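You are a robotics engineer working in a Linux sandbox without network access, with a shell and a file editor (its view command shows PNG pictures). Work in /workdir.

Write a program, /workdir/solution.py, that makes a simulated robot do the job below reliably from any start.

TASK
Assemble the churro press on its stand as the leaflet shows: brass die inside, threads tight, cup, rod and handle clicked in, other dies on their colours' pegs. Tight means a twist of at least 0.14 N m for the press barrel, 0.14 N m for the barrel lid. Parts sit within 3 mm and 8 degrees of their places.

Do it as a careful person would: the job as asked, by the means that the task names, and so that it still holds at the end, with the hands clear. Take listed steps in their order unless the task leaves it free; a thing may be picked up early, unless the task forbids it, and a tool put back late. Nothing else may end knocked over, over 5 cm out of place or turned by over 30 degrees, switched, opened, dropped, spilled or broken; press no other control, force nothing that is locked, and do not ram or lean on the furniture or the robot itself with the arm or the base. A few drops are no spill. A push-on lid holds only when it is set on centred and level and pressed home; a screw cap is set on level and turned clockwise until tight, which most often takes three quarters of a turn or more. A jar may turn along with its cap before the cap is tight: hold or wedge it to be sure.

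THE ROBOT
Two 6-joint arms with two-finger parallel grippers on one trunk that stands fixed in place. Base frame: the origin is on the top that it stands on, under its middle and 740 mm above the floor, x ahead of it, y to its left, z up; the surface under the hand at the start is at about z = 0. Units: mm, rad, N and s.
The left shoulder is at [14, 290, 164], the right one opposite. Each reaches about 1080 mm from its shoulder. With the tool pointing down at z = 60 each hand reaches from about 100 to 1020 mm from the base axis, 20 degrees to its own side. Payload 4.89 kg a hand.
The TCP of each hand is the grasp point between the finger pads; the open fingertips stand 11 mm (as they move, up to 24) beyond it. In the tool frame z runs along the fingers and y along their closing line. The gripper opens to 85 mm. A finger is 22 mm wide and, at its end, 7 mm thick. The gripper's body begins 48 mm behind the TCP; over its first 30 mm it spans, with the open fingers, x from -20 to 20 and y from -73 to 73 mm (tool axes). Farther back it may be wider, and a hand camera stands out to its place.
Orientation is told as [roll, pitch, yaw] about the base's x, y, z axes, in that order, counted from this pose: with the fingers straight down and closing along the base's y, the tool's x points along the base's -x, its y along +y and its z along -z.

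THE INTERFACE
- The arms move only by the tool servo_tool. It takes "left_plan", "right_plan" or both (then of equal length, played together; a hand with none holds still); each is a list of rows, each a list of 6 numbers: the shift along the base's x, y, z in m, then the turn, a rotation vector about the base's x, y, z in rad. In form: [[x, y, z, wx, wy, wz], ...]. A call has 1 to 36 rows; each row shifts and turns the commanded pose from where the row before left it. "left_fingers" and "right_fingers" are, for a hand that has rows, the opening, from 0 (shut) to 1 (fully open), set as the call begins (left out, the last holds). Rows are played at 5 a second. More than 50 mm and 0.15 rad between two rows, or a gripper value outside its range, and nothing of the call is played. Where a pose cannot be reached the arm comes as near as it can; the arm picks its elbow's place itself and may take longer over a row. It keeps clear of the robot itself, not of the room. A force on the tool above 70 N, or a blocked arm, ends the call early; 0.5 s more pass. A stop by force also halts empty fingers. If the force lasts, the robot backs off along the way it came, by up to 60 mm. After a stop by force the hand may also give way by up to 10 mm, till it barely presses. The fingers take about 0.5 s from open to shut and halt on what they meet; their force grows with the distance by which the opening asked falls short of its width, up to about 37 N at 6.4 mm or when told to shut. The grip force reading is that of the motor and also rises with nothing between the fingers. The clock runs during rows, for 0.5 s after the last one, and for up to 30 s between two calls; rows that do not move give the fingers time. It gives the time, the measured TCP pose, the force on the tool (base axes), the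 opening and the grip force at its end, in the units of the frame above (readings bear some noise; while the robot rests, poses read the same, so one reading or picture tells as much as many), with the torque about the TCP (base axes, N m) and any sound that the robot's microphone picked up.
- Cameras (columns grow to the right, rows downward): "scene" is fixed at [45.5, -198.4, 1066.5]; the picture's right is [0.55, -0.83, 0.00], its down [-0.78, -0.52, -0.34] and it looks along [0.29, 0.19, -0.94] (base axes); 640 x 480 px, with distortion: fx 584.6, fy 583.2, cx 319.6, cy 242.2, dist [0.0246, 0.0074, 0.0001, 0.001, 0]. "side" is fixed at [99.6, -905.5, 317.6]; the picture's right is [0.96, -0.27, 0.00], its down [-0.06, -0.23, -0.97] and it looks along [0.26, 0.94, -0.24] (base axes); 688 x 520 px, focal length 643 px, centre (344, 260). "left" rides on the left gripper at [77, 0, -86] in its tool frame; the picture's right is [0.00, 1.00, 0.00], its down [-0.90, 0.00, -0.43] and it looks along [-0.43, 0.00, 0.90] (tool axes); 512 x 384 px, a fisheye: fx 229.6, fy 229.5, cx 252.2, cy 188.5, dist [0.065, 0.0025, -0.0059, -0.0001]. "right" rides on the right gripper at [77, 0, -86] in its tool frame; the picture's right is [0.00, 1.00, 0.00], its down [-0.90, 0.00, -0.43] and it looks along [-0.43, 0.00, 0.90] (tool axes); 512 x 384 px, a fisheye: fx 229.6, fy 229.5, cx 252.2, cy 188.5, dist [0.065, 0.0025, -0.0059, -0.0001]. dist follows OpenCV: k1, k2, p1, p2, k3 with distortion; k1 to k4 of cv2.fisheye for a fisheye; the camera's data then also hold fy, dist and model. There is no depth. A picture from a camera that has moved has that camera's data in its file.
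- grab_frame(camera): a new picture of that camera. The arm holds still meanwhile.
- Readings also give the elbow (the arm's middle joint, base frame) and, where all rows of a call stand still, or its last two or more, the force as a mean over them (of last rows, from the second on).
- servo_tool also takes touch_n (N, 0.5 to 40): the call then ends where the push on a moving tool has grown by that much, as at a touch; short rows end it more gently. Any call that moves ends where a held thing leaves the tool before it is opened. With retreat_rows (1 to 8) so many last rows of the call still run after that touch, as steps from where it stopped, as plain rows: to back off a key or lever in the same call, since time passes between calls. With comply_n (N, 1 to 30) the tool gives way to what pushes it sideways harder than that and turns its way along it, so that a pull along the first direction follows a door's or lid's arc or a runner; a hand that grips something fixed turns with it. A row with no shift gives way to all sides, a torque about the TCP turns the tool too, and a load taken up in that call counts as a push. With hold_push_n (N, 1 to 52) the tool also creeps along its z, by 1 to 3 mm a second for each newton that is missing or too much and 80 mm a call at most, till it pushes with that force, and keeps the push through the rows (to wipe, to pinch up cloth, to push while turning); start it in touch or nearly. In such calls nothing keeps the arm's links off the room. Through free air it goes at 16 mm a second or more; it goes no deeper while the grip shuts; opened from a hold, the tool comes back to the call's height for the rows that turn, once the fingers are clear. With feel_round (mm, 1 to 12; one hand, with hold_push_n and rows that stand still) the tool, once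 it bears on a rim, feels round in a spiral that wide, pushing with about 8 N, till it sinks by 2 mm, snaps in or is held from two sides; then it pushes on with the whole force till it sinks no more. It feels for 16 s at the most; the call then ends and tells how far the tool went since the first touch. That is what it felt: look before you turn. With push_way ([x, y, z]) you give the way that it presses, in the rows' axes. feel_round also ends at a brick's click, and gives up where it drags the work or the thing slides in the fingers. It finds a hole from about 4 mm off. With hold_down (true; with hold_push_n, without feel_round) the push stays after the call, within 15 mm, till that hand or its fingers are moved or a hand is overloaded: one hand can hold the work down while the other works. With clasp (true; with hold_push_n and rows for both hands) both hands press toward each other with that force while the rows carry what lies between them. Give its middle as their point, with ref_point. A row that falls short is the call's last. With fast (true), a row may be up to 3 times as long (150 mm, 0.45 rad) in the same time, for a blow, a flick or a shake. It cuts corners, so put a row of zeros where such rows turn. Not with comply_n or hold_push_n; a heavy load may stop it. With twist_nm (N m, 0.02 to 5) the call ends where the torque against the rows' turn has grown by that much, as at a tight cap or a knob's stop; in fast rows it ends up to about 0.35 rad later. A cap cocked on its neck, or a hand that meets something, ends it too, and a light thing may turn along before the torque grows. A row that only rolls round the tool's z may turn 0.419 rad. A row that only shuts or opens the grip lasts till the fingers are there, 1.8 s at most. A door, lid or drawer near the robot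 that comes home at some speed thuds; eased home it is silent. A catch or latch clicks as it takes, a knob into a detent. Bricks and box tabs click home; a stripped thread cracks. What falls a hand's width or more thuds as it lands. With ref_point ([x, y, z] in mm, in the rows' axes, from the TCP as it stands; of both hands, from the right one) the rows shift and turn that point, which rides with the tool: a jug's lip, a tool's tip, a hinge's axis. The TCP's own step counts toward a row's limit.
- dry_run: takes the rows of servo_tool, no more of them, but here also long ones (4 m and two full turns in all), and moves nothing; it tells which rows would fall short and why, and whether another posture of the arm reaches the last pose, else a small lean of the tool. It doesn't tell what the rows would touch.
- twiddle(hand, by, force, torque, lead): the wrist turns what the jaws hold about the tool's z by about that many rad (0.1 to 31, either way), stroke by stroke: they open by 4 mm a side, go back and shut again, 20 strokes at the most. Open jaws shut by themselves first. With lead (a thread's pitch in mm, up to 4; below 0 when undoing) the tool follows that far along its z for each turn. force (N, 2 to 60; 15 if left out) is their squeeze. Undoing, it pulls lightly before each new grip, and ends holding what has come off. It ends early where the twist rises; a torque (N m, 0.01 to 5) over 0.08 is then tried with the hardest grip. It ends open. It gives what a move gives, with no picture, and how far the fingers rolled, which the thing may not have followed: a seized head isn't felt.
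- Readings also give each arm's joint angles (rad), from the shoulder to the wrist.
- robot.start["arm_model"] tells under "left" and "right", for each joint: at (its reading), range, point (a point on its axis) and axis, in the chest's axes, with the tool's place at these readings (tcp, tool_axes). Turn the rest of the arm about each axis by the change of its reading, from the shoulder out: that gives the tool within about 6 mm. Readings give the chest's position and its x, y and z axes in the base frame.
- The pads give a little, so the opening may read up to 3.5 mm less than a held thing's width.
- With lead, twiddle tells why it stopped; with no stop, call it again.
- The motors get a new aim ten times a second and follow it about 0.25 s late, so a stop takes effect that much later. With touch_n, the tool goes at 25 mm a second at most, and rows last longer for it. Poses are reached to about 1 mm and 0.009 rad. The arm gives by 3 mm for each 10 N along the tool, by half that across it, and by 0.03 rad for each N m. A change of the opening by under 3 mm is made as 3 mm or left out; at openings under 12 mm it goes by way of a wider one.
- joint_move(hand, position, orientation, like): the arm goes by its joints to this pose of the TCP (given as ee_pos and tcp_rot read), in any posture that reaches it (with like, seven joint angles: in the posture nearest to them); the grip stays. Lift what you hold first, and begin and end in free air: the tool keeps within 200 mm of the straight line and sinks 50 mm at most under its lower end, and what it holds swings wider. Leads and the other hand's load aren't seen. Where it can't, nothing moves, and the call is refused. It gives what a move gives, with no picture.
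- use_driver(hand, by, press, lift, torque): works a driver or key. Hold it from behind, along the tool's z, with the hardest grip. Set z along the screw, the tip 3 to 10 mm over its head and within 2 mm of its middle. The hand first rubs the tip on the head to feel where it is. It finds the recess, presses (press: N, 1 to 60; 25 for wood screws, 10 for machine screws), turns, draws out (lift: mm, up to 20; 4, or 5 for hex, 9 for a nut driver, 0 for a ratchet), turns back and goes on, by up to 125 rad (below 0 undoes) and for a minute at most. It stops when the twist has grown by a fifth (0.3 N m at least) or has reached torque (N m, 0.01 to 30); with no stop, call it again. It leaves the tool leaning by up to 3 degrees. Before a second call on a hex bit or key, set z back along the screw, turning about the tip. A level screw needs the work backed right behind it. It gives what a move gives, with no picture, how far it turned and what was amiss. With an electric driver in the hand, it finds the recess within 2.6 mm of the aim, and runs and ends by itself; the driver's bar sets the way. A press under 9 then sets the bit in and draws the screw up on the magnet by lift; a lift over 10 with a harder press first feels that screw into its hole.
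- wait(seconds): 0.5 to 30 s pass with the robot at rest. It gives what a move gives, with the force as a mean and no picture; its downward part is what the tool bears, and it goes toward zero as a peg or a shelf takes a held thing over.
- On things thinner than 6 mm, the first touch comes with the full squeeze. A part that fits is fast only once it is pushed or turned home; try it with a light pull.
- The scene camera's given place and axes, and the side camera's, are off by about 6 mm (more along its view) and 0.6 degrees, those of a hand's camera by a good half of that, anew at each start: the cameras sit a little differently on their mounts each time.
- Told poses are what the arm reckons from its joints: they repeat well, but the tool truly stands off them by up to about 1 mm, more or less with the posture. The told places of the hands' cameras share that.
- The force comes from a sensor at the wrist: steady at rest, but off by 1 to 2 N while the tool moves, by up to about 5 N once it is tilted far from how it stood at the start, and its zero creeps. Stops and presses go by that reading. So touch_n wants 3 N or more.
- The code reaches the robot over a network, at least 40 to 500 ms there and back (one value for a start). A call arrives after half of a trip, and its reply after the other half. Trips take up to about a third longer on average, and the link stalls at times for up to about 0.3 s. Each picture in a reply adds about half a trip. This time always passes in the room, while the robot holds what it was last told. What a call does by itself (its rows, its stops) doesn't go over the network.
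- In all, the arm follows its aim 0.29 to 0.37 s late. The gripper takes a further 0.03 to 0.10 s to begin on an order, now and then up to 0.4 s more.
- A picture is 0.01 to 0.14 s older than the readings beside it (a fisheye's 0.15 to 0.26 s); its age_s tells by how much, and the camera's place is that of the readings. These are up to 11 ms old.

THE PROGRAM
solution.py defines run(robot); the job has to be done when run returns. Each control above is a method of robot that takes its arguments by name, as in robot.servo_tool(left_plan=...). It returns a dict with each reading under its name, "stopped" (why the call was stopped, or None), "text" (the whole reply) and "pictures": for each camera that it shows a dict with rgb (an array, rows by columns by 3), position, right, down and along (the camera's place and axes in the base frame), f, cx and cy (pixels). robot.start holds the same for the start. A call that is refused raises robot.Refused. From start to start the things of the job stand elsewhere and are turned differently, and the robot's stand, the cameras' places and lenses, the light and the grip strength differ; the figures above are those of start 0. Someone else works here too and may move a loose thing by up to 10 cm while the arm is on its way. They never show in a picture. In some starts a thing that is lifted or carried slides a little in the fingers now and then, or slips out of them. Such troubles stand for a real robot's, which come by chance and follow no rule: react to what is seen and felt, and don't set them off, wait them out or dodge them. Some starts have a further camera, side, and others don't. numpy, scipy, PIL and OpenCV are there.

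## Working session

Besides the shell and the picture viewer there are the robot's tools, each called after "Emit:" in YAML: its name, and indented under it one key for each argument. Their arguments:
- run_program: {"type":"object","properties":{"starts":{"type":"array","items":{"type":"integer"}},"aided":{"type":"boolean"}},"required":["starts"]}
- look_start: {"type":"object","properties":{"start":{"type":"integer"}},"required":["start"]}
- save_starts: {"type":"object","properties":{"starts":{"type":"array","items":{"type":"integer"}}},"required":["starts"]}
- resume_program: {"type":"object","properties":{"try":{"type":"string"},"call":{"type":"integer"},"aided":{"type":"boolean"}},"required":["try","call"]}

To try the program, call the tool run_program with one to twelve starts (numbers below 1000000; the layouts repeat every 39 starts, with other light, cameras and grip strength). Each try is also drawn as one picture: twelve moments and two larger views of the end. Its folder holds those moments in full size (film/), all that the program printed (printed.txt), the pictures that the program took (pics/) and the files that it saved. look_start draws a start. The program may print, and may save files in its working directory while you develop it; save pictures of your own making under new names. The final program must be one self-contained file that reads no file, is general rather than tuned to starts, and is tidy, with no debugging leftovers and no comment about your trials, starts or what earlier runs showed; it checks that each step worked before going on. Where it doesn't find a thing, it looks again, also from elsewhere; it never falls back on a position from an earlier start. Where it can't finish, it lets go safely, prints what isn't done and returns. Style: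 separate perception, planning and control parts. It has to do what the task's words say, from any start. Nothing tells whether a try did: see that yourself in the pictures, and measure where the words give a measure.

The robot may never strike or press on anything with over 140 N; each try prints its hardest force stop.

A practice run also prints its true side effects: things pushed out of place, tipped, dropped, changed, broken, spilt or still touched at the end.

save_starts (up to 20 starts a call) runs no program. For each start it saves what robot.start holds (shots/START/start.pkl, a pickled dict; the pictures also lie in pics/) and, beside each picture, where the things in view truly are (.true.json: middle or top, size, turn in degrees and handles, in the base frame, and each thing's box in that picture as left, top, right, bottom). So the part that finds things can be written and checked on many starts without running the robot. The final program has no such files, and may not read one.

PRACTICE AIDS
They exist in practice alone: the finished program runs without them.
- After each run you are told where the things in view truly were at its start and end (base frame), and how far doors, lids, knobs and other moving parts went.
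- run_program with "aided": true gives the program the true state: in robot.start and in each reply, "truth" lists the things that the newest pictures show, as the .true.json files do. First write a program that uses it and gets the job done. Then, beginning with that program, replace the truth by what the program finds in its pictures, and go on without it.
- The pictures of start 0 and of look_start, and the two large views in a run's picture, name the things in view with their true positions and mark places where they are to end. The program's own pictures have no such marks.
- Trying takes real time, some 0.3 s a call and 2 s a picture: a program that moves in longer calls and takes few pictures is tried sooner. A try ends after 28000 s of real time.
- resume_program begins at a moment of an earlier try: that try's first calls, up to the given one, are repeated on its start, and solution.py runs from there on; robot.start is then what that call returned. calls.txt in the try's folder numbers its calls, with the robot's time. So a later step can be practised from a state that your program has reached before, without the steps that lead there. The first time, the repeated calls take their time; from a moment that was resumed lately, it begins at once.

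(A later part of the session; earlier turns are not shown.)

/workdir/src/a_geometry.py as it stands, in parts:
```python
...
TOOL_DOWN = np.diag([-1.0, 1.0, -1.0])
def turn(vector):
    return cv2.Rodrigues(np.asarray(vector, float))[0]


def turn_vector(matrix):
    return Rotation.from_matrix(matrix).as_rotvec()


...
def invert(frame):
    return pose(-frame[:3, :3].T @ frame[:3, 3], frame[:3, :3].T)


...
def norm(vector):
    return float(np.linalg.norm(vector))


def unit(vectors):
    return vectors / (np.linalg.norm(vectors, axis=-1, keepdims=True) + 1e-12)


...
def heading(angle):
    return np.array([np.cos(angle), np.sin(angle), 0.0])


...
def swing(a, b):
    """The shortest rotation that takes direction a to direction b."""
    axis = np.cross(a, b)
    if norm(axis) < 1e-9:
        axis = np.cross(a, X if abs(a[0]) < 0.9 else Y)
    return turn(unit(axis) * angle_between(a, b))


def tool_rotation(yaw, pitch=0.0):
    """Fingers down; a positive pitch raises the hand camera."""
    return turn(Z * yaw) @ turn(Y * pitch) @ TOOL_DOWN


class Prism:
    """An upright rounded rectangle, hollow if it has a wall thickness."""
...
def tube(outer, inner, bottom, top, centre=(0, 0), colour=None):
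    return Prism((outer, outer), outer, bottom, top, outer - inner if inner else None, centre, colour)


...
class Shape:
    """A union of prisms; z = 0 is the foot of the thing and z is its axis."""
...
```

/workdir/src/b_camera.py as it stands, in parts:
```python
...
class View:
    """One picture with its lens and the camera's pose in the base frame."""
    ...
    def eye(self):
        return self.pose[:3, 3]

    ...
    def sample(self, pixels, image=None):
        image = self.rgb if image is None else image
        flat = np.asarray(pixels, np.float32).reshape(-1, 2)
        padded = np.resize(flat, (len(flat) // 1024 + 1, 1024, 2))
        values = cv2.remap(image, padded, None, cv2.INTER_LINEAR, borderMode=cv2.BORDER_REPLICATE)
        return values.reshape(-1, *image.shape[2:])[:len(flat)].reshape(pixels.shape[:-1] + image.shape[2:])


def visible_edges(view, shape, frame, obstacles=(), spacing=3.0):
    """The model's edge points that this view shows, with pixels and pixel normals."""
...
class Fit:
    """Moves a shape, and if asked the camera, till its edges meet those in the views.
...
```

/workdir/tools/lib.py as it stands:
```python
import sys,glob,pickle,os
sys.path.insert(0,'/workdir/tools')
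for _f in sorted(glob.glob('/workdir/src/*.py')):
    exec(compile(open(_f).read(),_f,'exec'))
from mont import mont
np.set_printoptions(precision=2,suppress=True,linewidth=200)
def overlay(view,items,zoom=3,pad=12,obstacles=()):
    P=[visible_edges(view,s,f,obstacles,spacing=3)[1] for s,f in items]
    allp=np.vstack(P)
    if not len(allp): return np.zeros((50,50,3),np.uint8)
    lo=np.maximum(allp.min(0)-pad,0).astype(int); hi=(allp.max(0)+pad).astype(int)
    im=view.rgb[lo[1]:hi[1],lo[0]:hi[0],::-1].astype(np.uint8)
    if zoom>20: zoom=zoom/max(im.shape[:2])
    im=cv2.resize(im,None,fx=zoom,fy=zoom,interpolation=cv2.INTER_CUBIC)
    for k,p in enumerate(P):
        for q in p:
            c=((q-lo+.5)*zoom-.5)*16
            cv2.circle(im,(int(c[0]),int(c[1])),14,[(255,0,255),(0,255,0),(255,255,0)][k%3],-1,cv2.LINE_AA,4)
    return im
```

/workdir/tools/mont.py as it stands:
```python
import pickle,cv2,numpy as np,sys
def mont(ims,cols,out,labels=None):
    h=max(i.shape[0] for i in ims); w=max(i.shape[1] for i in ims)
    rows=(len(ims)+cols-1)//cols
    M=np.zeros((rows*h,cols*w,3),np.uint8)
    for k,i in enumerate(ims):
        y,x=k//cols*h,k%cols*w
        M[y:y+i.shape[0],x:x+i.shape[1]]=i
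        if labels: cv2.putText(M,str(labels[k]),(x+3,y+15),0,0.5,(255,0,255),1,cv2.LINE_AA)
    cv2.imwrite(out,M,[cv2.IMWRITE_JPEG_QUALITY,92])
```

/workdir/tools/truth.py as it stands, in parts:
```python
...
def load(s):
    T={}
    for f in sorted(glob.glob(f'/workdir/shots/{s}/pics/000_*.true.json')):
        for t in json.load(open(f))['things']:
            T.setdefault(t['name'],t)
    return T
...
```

View /workdir/view/a.jpg

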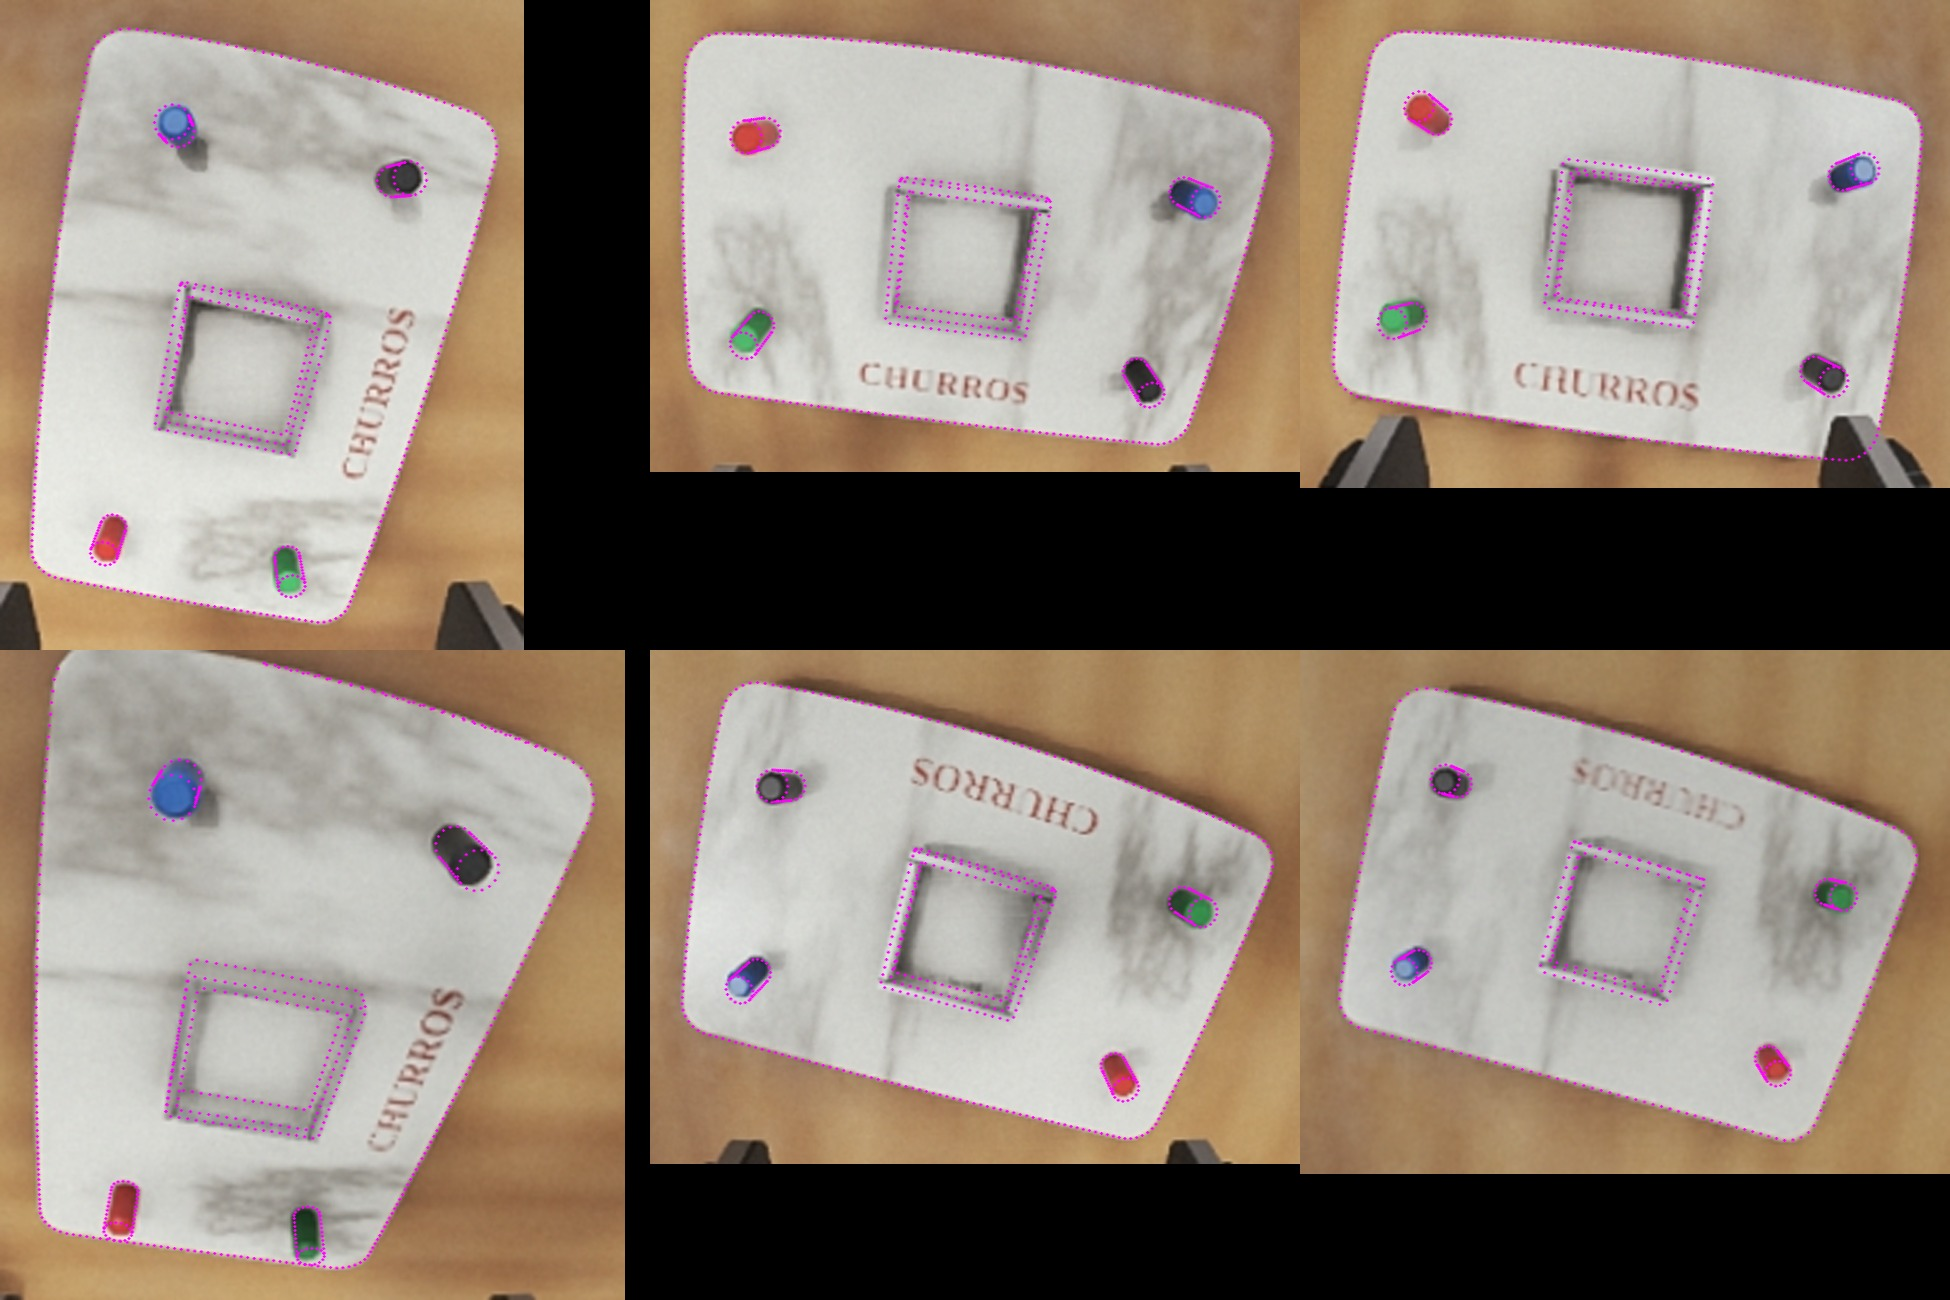

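```bash
cd /workdir; cat > src/a_shapes.py <<'E'


SLAB_TOP, PEG_TOP = 18.0, 38.0
PEGS = {"red": (-72, 35), "blue": (72, 35), "green": (-72, -35), "black": (72, -35)}
STAND = Shape(Prism((102.5, 67.5), 12, 0, SLAB_TOP), Prism((24.5, 24.5), 0.3, SLAB_TOP, 28, 3),
              *[tube(5, 0, SLAB_TOP, PEG_TOP - 1.5, centre, name) for name, centre in PEGS.items()])
E
cat > tools/x_ctl.py <<'E'

import pickle
class Link:
    def __init__(s,robot): s.robot=robot; s.r=dict(robot.start)
    def call(s,name,**a):
        r=getattr(s.robot,name)(**a); s.r.update(r); return r
class XArm:
    def __init__(s,link,side): s.l=link; s.side=side; s.fix=np.eye(4)
    def get(s,k): return s.l.r[s.side+'_'+k]
    @property
    def pose(s): return pose(s.get('ee_pos'),Rotation.from_euler('xyz',s.get('tcp_rot')).as_matrix()@TOOL_DOWN)
    @property
    def p(s): return s.pose[:3,3]
    def rows(s,rows,fingers=None,**kw):
        for i in range(0,len(rows),36):
            a={s.side+'_plan':[[float(v) for v in r] for r in rows[i:i+36]]}
            if fingers is not None: a[s.side+'_fingers']=float(fingers)
            r=s.l.call('servo_tool',**a,**kw)
            if r['stopped']: break
        return r
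    def go(s,p=None,R=None,step=40,rstep=0.14,hold=0,**kw):
        P=s.pose
        p=P[:3,3] if p is None else np.array(p,float); R=P[:3,:3] if R is None else R
        d=p-P[:3,3]; w=turn_vector(R@P[:3,:3].T)
        n=max(1,int(np.ceil(max(norm(d)/step,norm(w)/rstep))))
        return s.rows([list(d/n/1000)+list(w/n)]*n+[[0.]*6]*hold,**kw)
    def exact(s,p,R):
        s.go(p,R,hold=1)
        for _ in range(3):
            if norm(s.p-p)<0.2 and norm(turn_vector(R@s.pose[:3,:3].T))<0.003: break
            s.go(p,R,hold=1)
    def over(s,p,R,z=220):
        if s.p[2]<z: s.go([s.p[0],s.p[1],z])
        s.go([p[0],p[1],max(z,p[2])],R); return s.go(p,R,hold=2)
    def grip(s,w,n=4): return s.rows([[0]*6]*n,fingers=w/85)
    def state(s,tag=''):
        print(tag,s.side,'p',np.round(s.p,1),'rot',s.get('tcp_rot'),'F',s.get('contact_force'),'T',s.get('wrist_torque'),'w',s.get('grip_width'),s.get('gripper_force'),'|',s.l.r['stopped'],{k:v for k,v in s.l.r.items() if 'sound' in k or 'heard' in k})
    def pic(s,name=None):
        r=s.l.robot.grab_frame(camera=s.side); p=dict(r['pictures'][s.side])
        p['tool']=s.pose; p['truth']=r.get('truth'); p['w']=s.get('grip_width'); p['fix']=s.fix
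        s.l.truth={t['name']:t for t in r.get('truth') or []}
        if name: pickle.dump(p,open(name+'.pkl','wb'))
        return p
    def calibrate(s,c,yaw0):
        pics=[]
        for k,(yaw,pitch,z,off) in enumerate(((0,0,130,25),(1.5,0.35,110,50),(0,-0.35,130,-10),(-1.5,0,130,25))):
            p=[c[0]+off*np.cos(yaw),c[1]+off*np.sin(yaw),z]
            if k==0: s.over(p,tool_rotation(yaw,pitch))
            s.go(p,tool_rotation(yaw,pitch),hold=3); pics.append(s.pic(f'{s.side}_cal{k}'))
        place=lambda x: pose(np.array([c[0],c[1],0])+x[:3],turn(Z*(yaw0+x[3])))
        mount=lambda x: pose(x[4:7],turn(x[7:10]))
        f=Fit([View(p) for p in pics],STAND,place,[5,5,2,.05,4,4,4,.01,.01,.01],[12,8,5,3,2,1.5,1.5],mount=mount)
        s.fix=mount(f.x); s.stand=f.pose
        print(s.side,'cal',np.round(f.x,3),f.support)
def save(L,R): pickle.dump({a.side:(a.fix,a.stand) for a in (L,R)},open('cal.pkl','wb'))
E
cat > tools/xb.sh <<'E'
#!/bin/bash
cd /workdir; cat src/a_geometry.py src/a_shapes.py src/b_camera.py tools/x_ctl.py > solution.py; cat >> solution.py
E
chmod +x tools/xb.sh; tools/xb.sh <<'E'
def run(robot):
    import os; print(os.getcwd(), os.path.exists('/workdir/tools/lib.py'))
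    l=Link(robot); L=XArm(l,'left'); R=XArm(l,'right')
    T={t['name']:t for t in robot.start['truth']}
    c=lambda n:np.array(T[n]['centre'])
    L.go([350,300,340],tool_rotation(0)); R.go([350,-300,340],tool_rotation(0))
    for A,y in ((L,300),(R,-300)):
        A.calibrate(c('marble stand'),np.radians(T['marble stand']['yaw']))
        A.over([350,y,300],tool_rotation(0))
    save(L,R)
    # small steps
    for d in (0.3,0.3,0.3,-0.3,-0.3,-0.3,1,-1):
        L.rows([[d/1000,0,0,0,0,0],[0]*6]); print(d,L.p)
    L.exact(np.array([350,300,300.]),tool_rotation(0)); L.state()
    for w in (85,58,40,26,12,0):
        L.grip(w); L.state(f'w{w}'); L.pic(f'fingers{w}')
    L.grip(85)
    def views(A,n,name,z,yaws=(0,-1.2,1.2)):
        for k,yaw in enumerate(yaws):
            p=c(n)*[1,1,0]+[0,0,z]+heading(yaw)*(10 if k else 45)
            if k==0: A.over(p,tool_rotation(yaw,0.3))
            else: A.go(p+[0,0,15],tool_rotation(yaw,-0.2),hold=3)
            A.pic(f'{name}{k}')
    for n,name in (('nozzle cup','cup'),('brass churro die','brass'),('black churro die','black'),('green churro die','green'),('red churro die','red')):
        views(L,n,name,62)
    views(R,'piston','piston',62,(0,-.6,.6)); views(R,'barrel lid','lid',70,(0,-.6,.6)); views(R,'buffer ring','ring',62,(0,-.6,.6)); views(R,'cross handle','handle',62)
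    views(R,'piston rod','rod',175); views(R,'press barrel','barrel',160)
    # lift the cup and look at it from the side
    p=c('nozzle cup')*[1,1,0]+[0,0,42]
    L.over(p+[0,0,60],tool_rotation(0)); L.go(p,touch_n=8); L.state('down'); L.grip(0); L.state('shut')
    L.go(p+[0,0,30],step=15,hold=2); L.pic('cupheld'); L.state()
    L.over([380,20,330],tool_rotation(0),330)
    R.over([380,-200,300],tool_rotation(1.2,-0.3),300)
    R.go([380,-70,275],tool_rotation(1.57,-1.15),hold=3); R.state(); R.pic('cupside0')
    L.go(None,tool_rotation(-0.785),hold=3); R.pic('cupside1'); L.pic('cupside1L')
E
```

```text
(no output)
```

Emit:
run_program:
  starts: [0]
  aided: true

```text
start 0: the program ran to its end; ended at 237 s after 157 calls; force stops 0; side effects: cp cup is still touched; picture: runs/006_start0/film.png
truly, at the start (base frame, mm): marble stand middle [227.0, 86.0, 19.0], turned 170.0 degrees; red churro die middle [109.0, 231.0, 7.0], turned 157.0 degrees; green churro die middle [309.0, 210.0, 13.0], turned 81.0 degrees; blue churro die middle [264.0, 408.0, 15.0], turned -167.0 degrees; black churro die middle [325.0, 345.0, 15.0], turned -90.0 degrees; brass churro die middle [399.0, 280.0, 15.0], turned 47.0 degrees; piston middle [319.0, -332.0, 21.0], turned -38.0 degrees; buffer ring middle [306.0, -418.0, 16.0], turned -173.0 degrees; nozzle cup middle [425.0, 355.0, 23.0], turned -90.0 degrees; press barrel middle [471.0, -321.0, 35.0], turned -29.0 degrees; piston rod middle [442.0, -395.0, 76.0], turned -93.0 degrees; barrel lid middle [370.0, -223.0, 17.0], turned -81.0 degrees; cross handle middle [256.0, -206.0, 19.0], turned 26.0 degrees; churro press leaflet middle [620.0, 20.0, 133.0], turned -90.0 degrees; churro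 press board middle [352.0, -315.0, 10.0], turned -93.0 degrees; yellow t-shirt middle [608.0, 435.0, 36.0], its own corners (two of the hem, then the upper outer ends) [[529.0, 430.0, 5.0], [601.0, 439.0, 5.0], [657.0, 336.0, 5.0], [553.0, 511.0, 5.0]], the middle of its top edge [692.0, 413.0, 9.0], 20% lying open
truly, at the end (base frame, mm): marble stand middle [227.0, 86.0, 19.0], turned 170.0 degrees; red churro die middle [109.0, 231.0, 7.0], turned 157.0 degrees; green churro die middle [309.0, 210.0, 13.0], turned 81.0 degrees; blue churro die middle [264.0, 408.0, 15.0], turned -167.0 degrees; black churro die middle [325.0, 345.0, 15.0], turned -90.0 degrees; brass churro die middle [399.0, 280.0, 15.0], turned 47.0 degrees; piston middle [319.0, -332.0, 21.0], turned -38.0 degrees; buffer ring middle [306.0, -418.0, 16.0], turned -173.0 degrees; nozzle cup middle [379.0, 21.0, 311.0], turned -135.0 degrees; press barrel middle [471.0, -321.0, 35.0], turned -29.0 degrees; piston rod middle [442.0, -395.0, 76.0], turned -93.0 degrees; barrel lid middle [370.0, -223.0, 17.0], turned -81.0 degrees; cross handle middle [256.0, -206.0, 19.0], turned 26.0 degrees; churro press leaflet middle [620.0, 20.0, 133.0], turned -90.0 degrees; churro press board middle [352.0, -315.0, 10.0], turned -93.0 degrees
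/workdir/runs/006_start0 True
left cal [ 2.580e-01  3.700e-01  6.470e-01 -2.000e-03  4.996e+00 -4.320e+00
 -1.497e+00  2.000e-03 -5.000e-03  1.000e-03] 0.6686497330665588
right cal [ 1.085 -0.519  0.054  0.008 -1.062  1.39  -2.18   0.006  0.005 -0.011] 0.6650838851928711
0.3 [350.2 299.8 300. ]
0.3 [350.2 299.8 300. ]
0.3 [350.2 299.8 300. ]
-0.3 [350.2 299.8 300. ]
-0.3 [350.2 299.8 300. ]
-0.3 [350.2 299.8 300. ]
1 [350.2 299.8 300. ]
-1 [350.2 299.8 300. ]
 left p [350.2 299.9 300.3] rot [0.003, 0.0, 0.0] F [-0.1, 1.0, -0.9] T [-0.11, -0.01, -0.01] w 85.0 0.0 | None {}
w85 left p [350.2 299.9 300.3] rot [0.002, 0.0, 0.0] F [-0.3, 0.8, -0.8] T [-0.09, -0.03, -0.01] w 85.0 0.0 | None {}
w58 left p [350.2 299.9 300.2] rot [0.002, 0.0, 0.0] F [-0.2, 1.1, -1.1] T [-0.14, -0.03, -0.01] w 58.4 0.0 | None {}
w40 left p [350.2 299.9 300.2] rot [0.002, 0.0, 0.0] F [-0.1, 1.1, -1.0] T [-0.13, -0.01, -0.01] w 40.2 0.1 | None {}
w26 left p [350.2 299.9 300.2] rot [0.002, 0.0, 0.0] F [-0.3, 1.0, -1.0] T [-0.12, -0.04, -0.01] w 26.2 0.0 | None {}
w12 left p [350.2 299.9 300.2] rot [0.002, 0.0, 0.0] F [-0.4, 0.9, -0.8] T [-0.11, -0.05, -0.01] w 12.2 0.1 | None {}
w0 left p [350.2 299.9 300.2] rot [0.002, 0.0, 0.0] F [-0.3, 1.0, -0.8] T [-0.12, -0.03, -0.01] w 0.0 27.3 | None {}
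down left p [425.1 355.2  42.3] rot [-0.003, -0.003, 0.0] F [-0.1, 1.3, 0.7] T [-0.17, 0.01, 0.0] w 84.7 0.0 | None {}
shut left p [425.  355.1  42.3] rot [-0.003, -0.003, 0.0] F [0.2, 1.1, 0.3] T [-0.14, 0.07, 0.0] w 58.1 36.9 | None {}
 left p [425.1 354.9  72.3] rot [-0.003, -0.003, 0.0] F [-0.3, 1.4, -1.4] T [-0.2, -0.04, 0.0] w 58.1 36.6 | None {}
 right p [380.2 -69.9 275. ] rot [0.005, -1.156, 1.564] F [2.7, -2.9, -0.6] T [0.23, -0.05, 0.29] w 85.0 0.1 | None {}
```

```bash
cd /workdir; cat > tools/t2.py <<'E'
exec(open('/workdir/tools/lib.py').read())
D='runs/006_start0/'
def ld(n): return pickle.load(open(D+n+'.pkl','rb'))
N='cupheld cupside0 cupside1 cup1 fingers85 fingers40 fingers12 cupside1L'.split()
mont([ld(n)['rgb'][...,::-1] for n in N],4,'view/a.jpg',N)
E
python3 tools/t2.py
```

```text
(no output)
```

View /workdir/view/a.jpg

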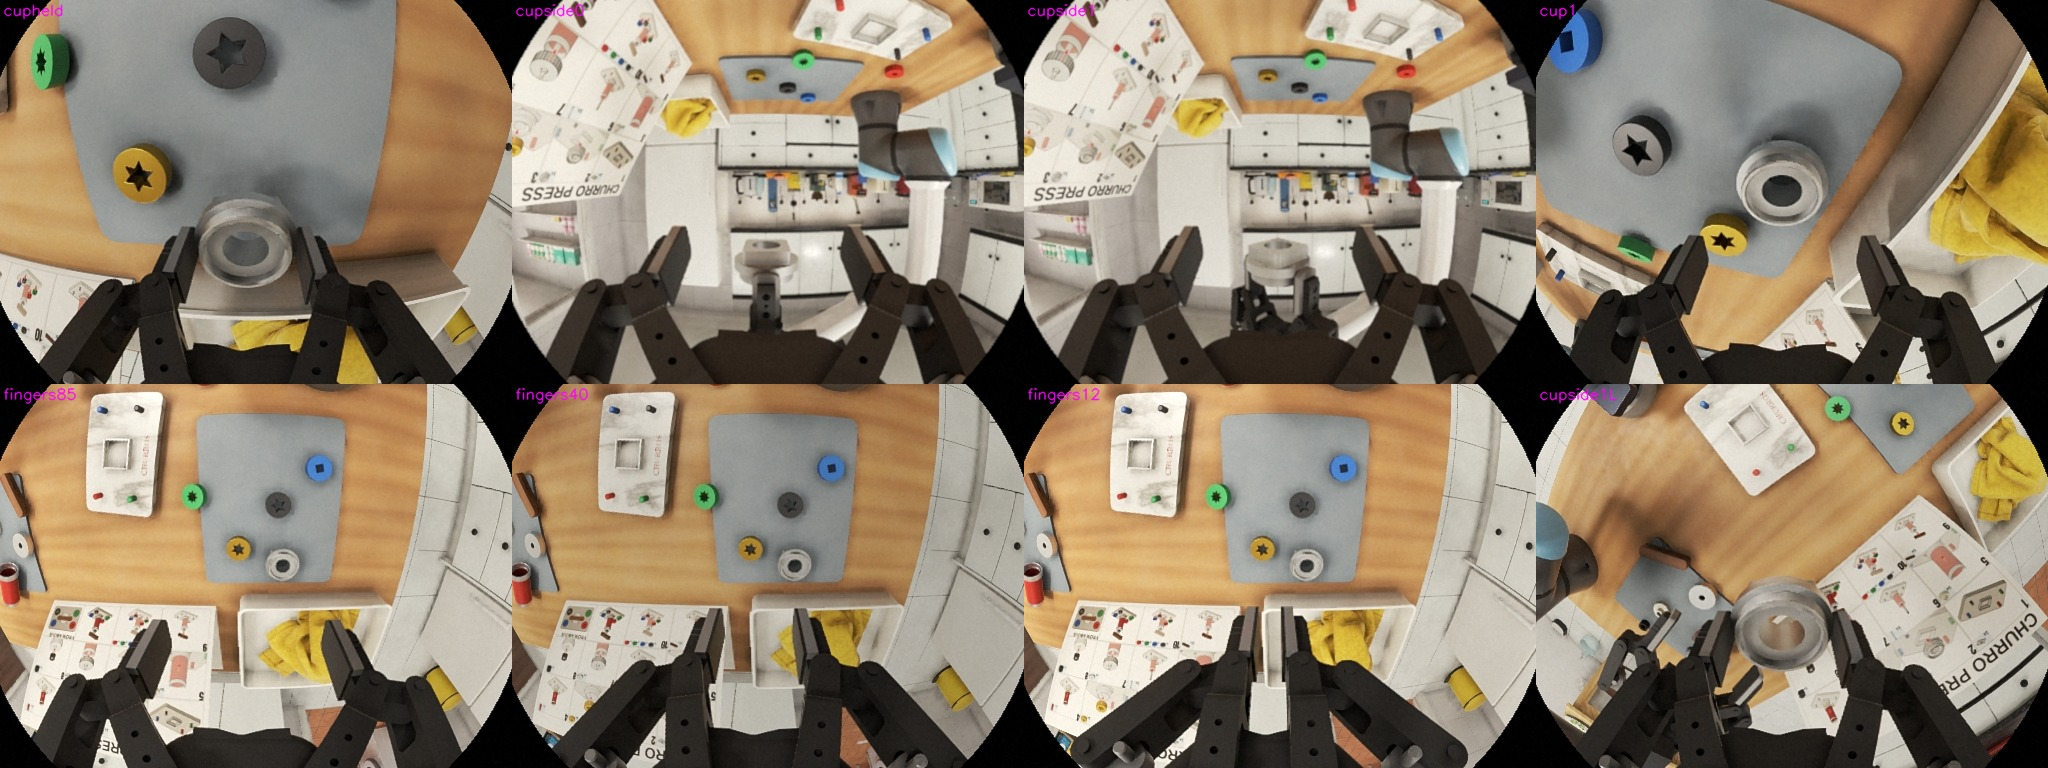

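```bash
cd /workdir; cat >> tools/lib.py <<'E'
def exact_score(views,shape,frame,obst=()):
    tot=0;n=0
    for v in views:
        pts,px,nr=visible_edges(v,shape,frame,obst,spacing=1.5)
        if not len(px): continue
        a=nr[:,::-1]*[1,-1]
        g=sum(v.sample(px+0.6*nr+k*a)-v.sample(px-0.6*nr+k*a) for k in(-1,0,1))/3
        s=np.linalg.norm(g,axis=1); tot+=np.sqrt(s).sum(); n+=len(s)
    return tot/max(n,1)
def fit_dims(views,make,dims,frame,free,spread=(1,1,1,.02,.02,1e-4),rounds=3,span=2.0,obst=()):
    for it in range(rounds):
        f0=frame
        f=Fit(views,make(**dims),lambda x: f0@pose(x[:3],turn(x[3:])),spread,[4,2,1.5] if it==0 else [1.5,1.5],obst); frame=f.pose
        for k in free:
            c=dims[k]+np.linspace(-1,1,17)*span/(it+1)
            s=[exact_score(views,make(**{**dims,k:v}),frame,obst) for v in c]
            dims[k]=round(float(c[int(np.argmax(ndimage.gaussian_filter1d(s,1,mode='nearest')))]),2)
    print(dims,frame[:3,3],'support',round(f.support,2))
    return make(**dims),frame
E
cat > src/a_shapes.py <<'E'


SLAB_TOP, PEG_TOP = 18.0, 38.0
PEGS = {"red": (-72, 35), "blue": (72, 35), "green": (-72, -35), "black": (72, -35)}
STAND = Shape(Prism((102.5, 67.5), 12, 0, SLAB_TOP), Prism((24.5, 24.5), 0.3, SLAB_TOP, 28, 3),
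              *[tube(5, 0, SLAB_TOP, PEG_TOP - 1.5, centre, name) for name, centre in PEGS.items()])


def tip_reach(opening):
    """How far the fingertips stand beyond the TCP."""
    return np.sqrt(57.5 ** 2 - (opening / 2 - 5.5) ** 2) - 33.0


def gripper_bodies(tool, opening):
    """Pads, finger links and palm as (shape, pose) pairs."""
    tip, gap = tip_reach(opening), opening / 2
    bodies = [(Shape(box((-37, 37), (-42, 42), (-142, -62), 25)), tool)]
    for side in (-1, 1):
        pad = box((-11, 11), (side * gap, side * (gap + 7)), (tip - 37, tip))
        joint = box((-19, 19), (side * (gap + 1), side * (gap + 32)), (tip - 57, tip - 37))
        bodies.append((Shape(pad, joint), tool))
        root, end = np.array([0, side * 13.2, -77.5]), np.array([0, side * (gap + 7.5), tip - 44.5])
        link = box((-19.5, 19.5), (-6, 6), (0, 57.5))
        bodies.append((Shape(link), tool @ pose(root, swing(Z, end - root))))
    return bodies
E
cat > tools/t2.py <<'E'
exec(open('/workdir/tools/lib.py').read())
D='runs/006_start0/'
def ld(n):
    p=pickle.load(open(D+n+'.pkl','rb')); v=View(p,p['fix'],gripper_bodies(p['tool'],p['w'])); v.tool=p['tool']; v.truth={t['name']:t for t in p['truth']}; v.w=p['w']; return v
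if __name__=='__main__':
    ims=[]
    for n in ('fingers85','fingers40'):
        v=ld(n); h=v.hand; v.hand=[]
        ims.append(overlay(v,h,1.7))
    def cup(foot,fh,R,rh,neck,top,rec,floor,hole):
        return Shape(Prism((foot,foot),0.5,0,fh),tube(R,hole,fh,rh),tube(neck,hole,rh,floor),tube(neck,rec,floor,top))
    V=[ld(f'cup{k}') for k in range(3)]
    d=dict(foot=21,fh=12,R=29,rh=20,neck=25,top=30,rec=21,floor=24,hole=12)
    S,F=fit_dims(V,cup,d,pose([425,355,8]),['R','rh','neck','top','rec','floor','hole'],spread=(2,2,.01,.001,.001,1e-4))
    ims2=[overlay(v,[(S,F)],440) for v in V]
    h=ld('cupheld'); F=h.tool@invert(pose([425,355.1,42.3],h.tool[:3,:3]))@F
    ims2.append(overlay(h,[(S,F)],440))
    G=invert(h.tool)@F
    l=ld('cupside1L'); s=ld('cupside1'); F=l.tool@G
    S,F=fit_dims([s,l],cup,d,F,['foot','fh'],spread=(1,1,1,.01,.01,.02),obst=l.hand)
    ims2+=[overlay(s,[(S,F)],440,obstacles=l.hand),overlay(l,[(S,F)],440)]
    mont(ims,2,'view/b.jpg'); mont(ims2,3,'view/a.jpg')
    a,b=cv2.imread('view/a.jpg'),cv2.imread('view/b.jpg'); w=max(a.shape[1],b.shape[1]); cv2.imwrite('view/a.jpg',np.vstack([np.pad(i,((0,0),(0,w-i.shape[1]),(0,0))) for i in (a,b)]))
E
python3 tools/t2.py
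```

```text
{'foot': 21, 'fh': 12, 'R': 28.67, 'rh': 23.67, 'neck': 24.75, 'top': 30.2, 'rec': 22.2, 'floor': 24.08, 'hole': 12.42} [424.73 356.38   8.  ] support 0.58
{'foot': 19.83, 'fh': 11.67, 'R': 28.67, 'rh': 23.67, 'neck': 24.75, 'top': 30.2, 'rec': 22.2, 'floor': 24.08, 'hole': 12.42} [380.71  21.01 296.7 ] support 0.43
```

View /workdir/view/a.jpg

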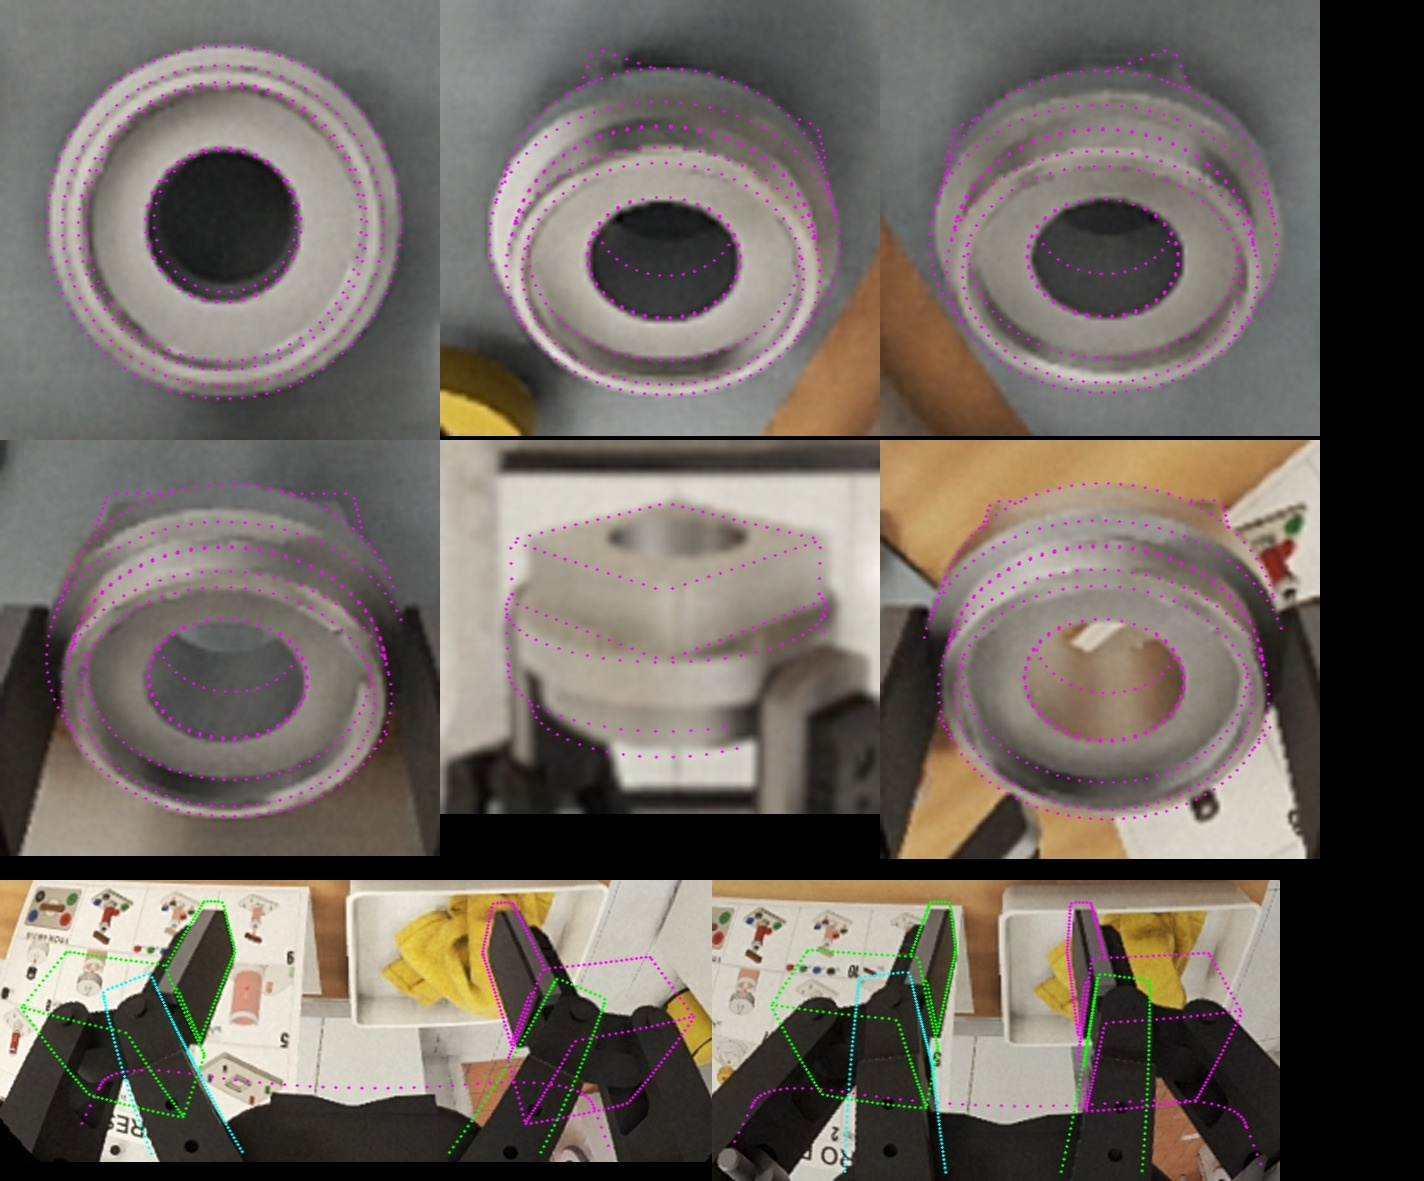

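```bash
cd /workdir; cat > tools/t3.py <<'E'
from t2 import *
ims=[]
def do(name,make,d,F,free,spread=(2,2,.01,.001,.001,1e-4),ks=(0,1,2),span=2.):
    V=[ld(f'{name}{k}') for k in ks]
    print(name,end=' ')
    S,F=fit_dims(V,make,d,F,free,spread=spread,span=span)
    ims.extend(overlay(v,[(S,F)],330) for v in V)
    return S,F
do('red',lambda R,r,h:Shape(tube(R,r,0,h)),dict(R=20,r=6,h=14),pose([109,231,0]),['R','r','h'])
do('piston',lambda R,h,b,r,H,fl:Shape(tube(R,0,0,h),tube(b,r,h,H)),dict(R=21,h=14,b=10,r=6,H=26,fl=12),pose([319,-332,8]),['R','h','b','r','H'])
do('lid',lambda R,r,H,t:Shape(tube(R,r,H-t,H),tube(R,26,0,H-t)),dict(R=29.5,r=7,H=17,t=4),pose([370,-223,8]),['R','r','H','t'])
do('ring',lambda R,r,h:Shape(tube(R,r,0,h)),dict(R=13,r=7,h=16),pose([306,-418,8]),['R','r','h'])
do('handle',lambda a,b,c,h:Shape(Prism((a,b),c,0,h)),dict(a=55,b=12,c=6,h=22),pose([256,-206,8],turn(Z*np.radians(26))),['a','b','c','h'],spread=(2,2,.01,.001,.001,.05))
do('rod',lambda R,r,h,H:Shape(tube(R,0,0,h),tube(r,0,h,H)),dict(R=6,r=4.5,h=124,H=135),pose([442,-395,8]),['R','r','h','H'],spread=(2,2,.01,.01,.01,1e-4))
a=np.array([np.cos(np.radians(-29)),np.sin(np.radians(-29)),-0.05]); a=unit(a)
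do('barrel',lambda R,r,c,B,b,t,H:Shape(tube(R,r,0,c),tube(B,b,c,t),tube(B,b,t,H)),dict(R=29,r=26,c=14,B=25.5,b=22,t=100,H=110),pose(np.array([471,-321,35])-55*a,swing(Z,a)),['R','c','B','t','H','r','b'],spread=(3,3,3,.1,.1,1e-4))
mont(ims,6,'view/a.jpg')
E
cd tools; (cd ..; PYTHONPATH=tools python3 tools/t3.py)
```

```text
Traceback (most recent call last):
  File "/workdir/tools/t3.py", line 1, in <module>
    from t2 import *
  File "/workdir/tools/t2.py", line 1, in <module>
    exec(open('/workdir/tools/lib.py').read())
    ~~~~^^^^^^^^^^^^^^^^^^^^^^^^^^^^^^^^^^^^^^
  File "<string>", line 4, in <module>
  File "/workdir/src/a_geometry.py", line 9, in <module>
    import cv2
ModuleNotFoundError: No module named 'cv2'
```

View /workdir/view/a.jpg

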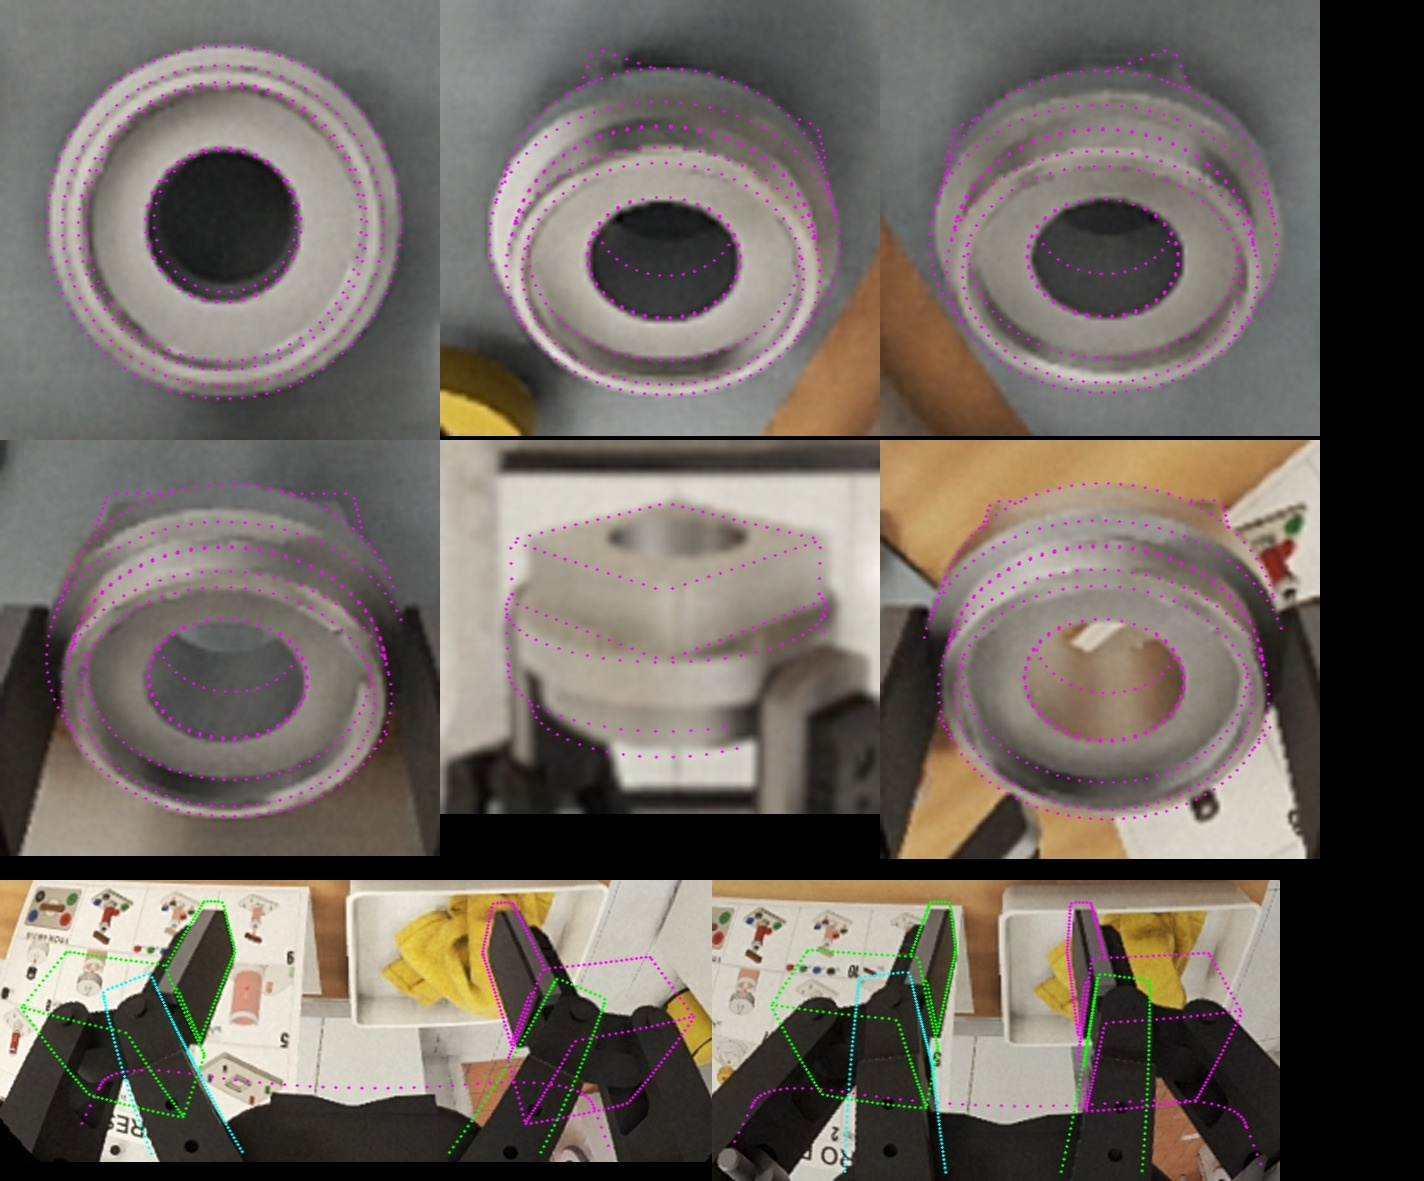

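```bash
cd /workdir; python3 tools/t3.py
```

```text
red {'R': 20.46, 'r': 6.38, 'h': 13.5} [109.19 231.35   0.  ] support 0.91
piston {'R': 20.75, 'h': 13.25, 'b': 9.46, 'r': 5.12, 'H': 25.8, 'fl': 12} [ 320.1  -331.94    8.  ] support 0.72
lid {'R': 29.5, 'r': 6.75, 'H': 17.42, 't': 0.58} [ 371.12 -222.91    8.  ] support 0.85
ring {'R': 13.0, 'r': 6.3, 'h': 15.38} [ 307.09 -418.48    8.  ] support 0.86
handle {'a': 54.33, 'b': 11.33, 'c': 7.83, 'h': 21.58} [ 256.15 -205.99    8.  ] support 0.71
rod {'R': 5.8, 'r': 4.17, 'h': 125.96, 'H': 133.71} [ 442.46 -396.9     8.01] support 0.77
barrel {'R': 27.95, 'r': 25.12, 'c': 14.12, 'B': 25.42, 'b': 18.33, 't': 99.04, 'H': 110.92} [ 422.2  -294.13   38.91] support 0.76
```

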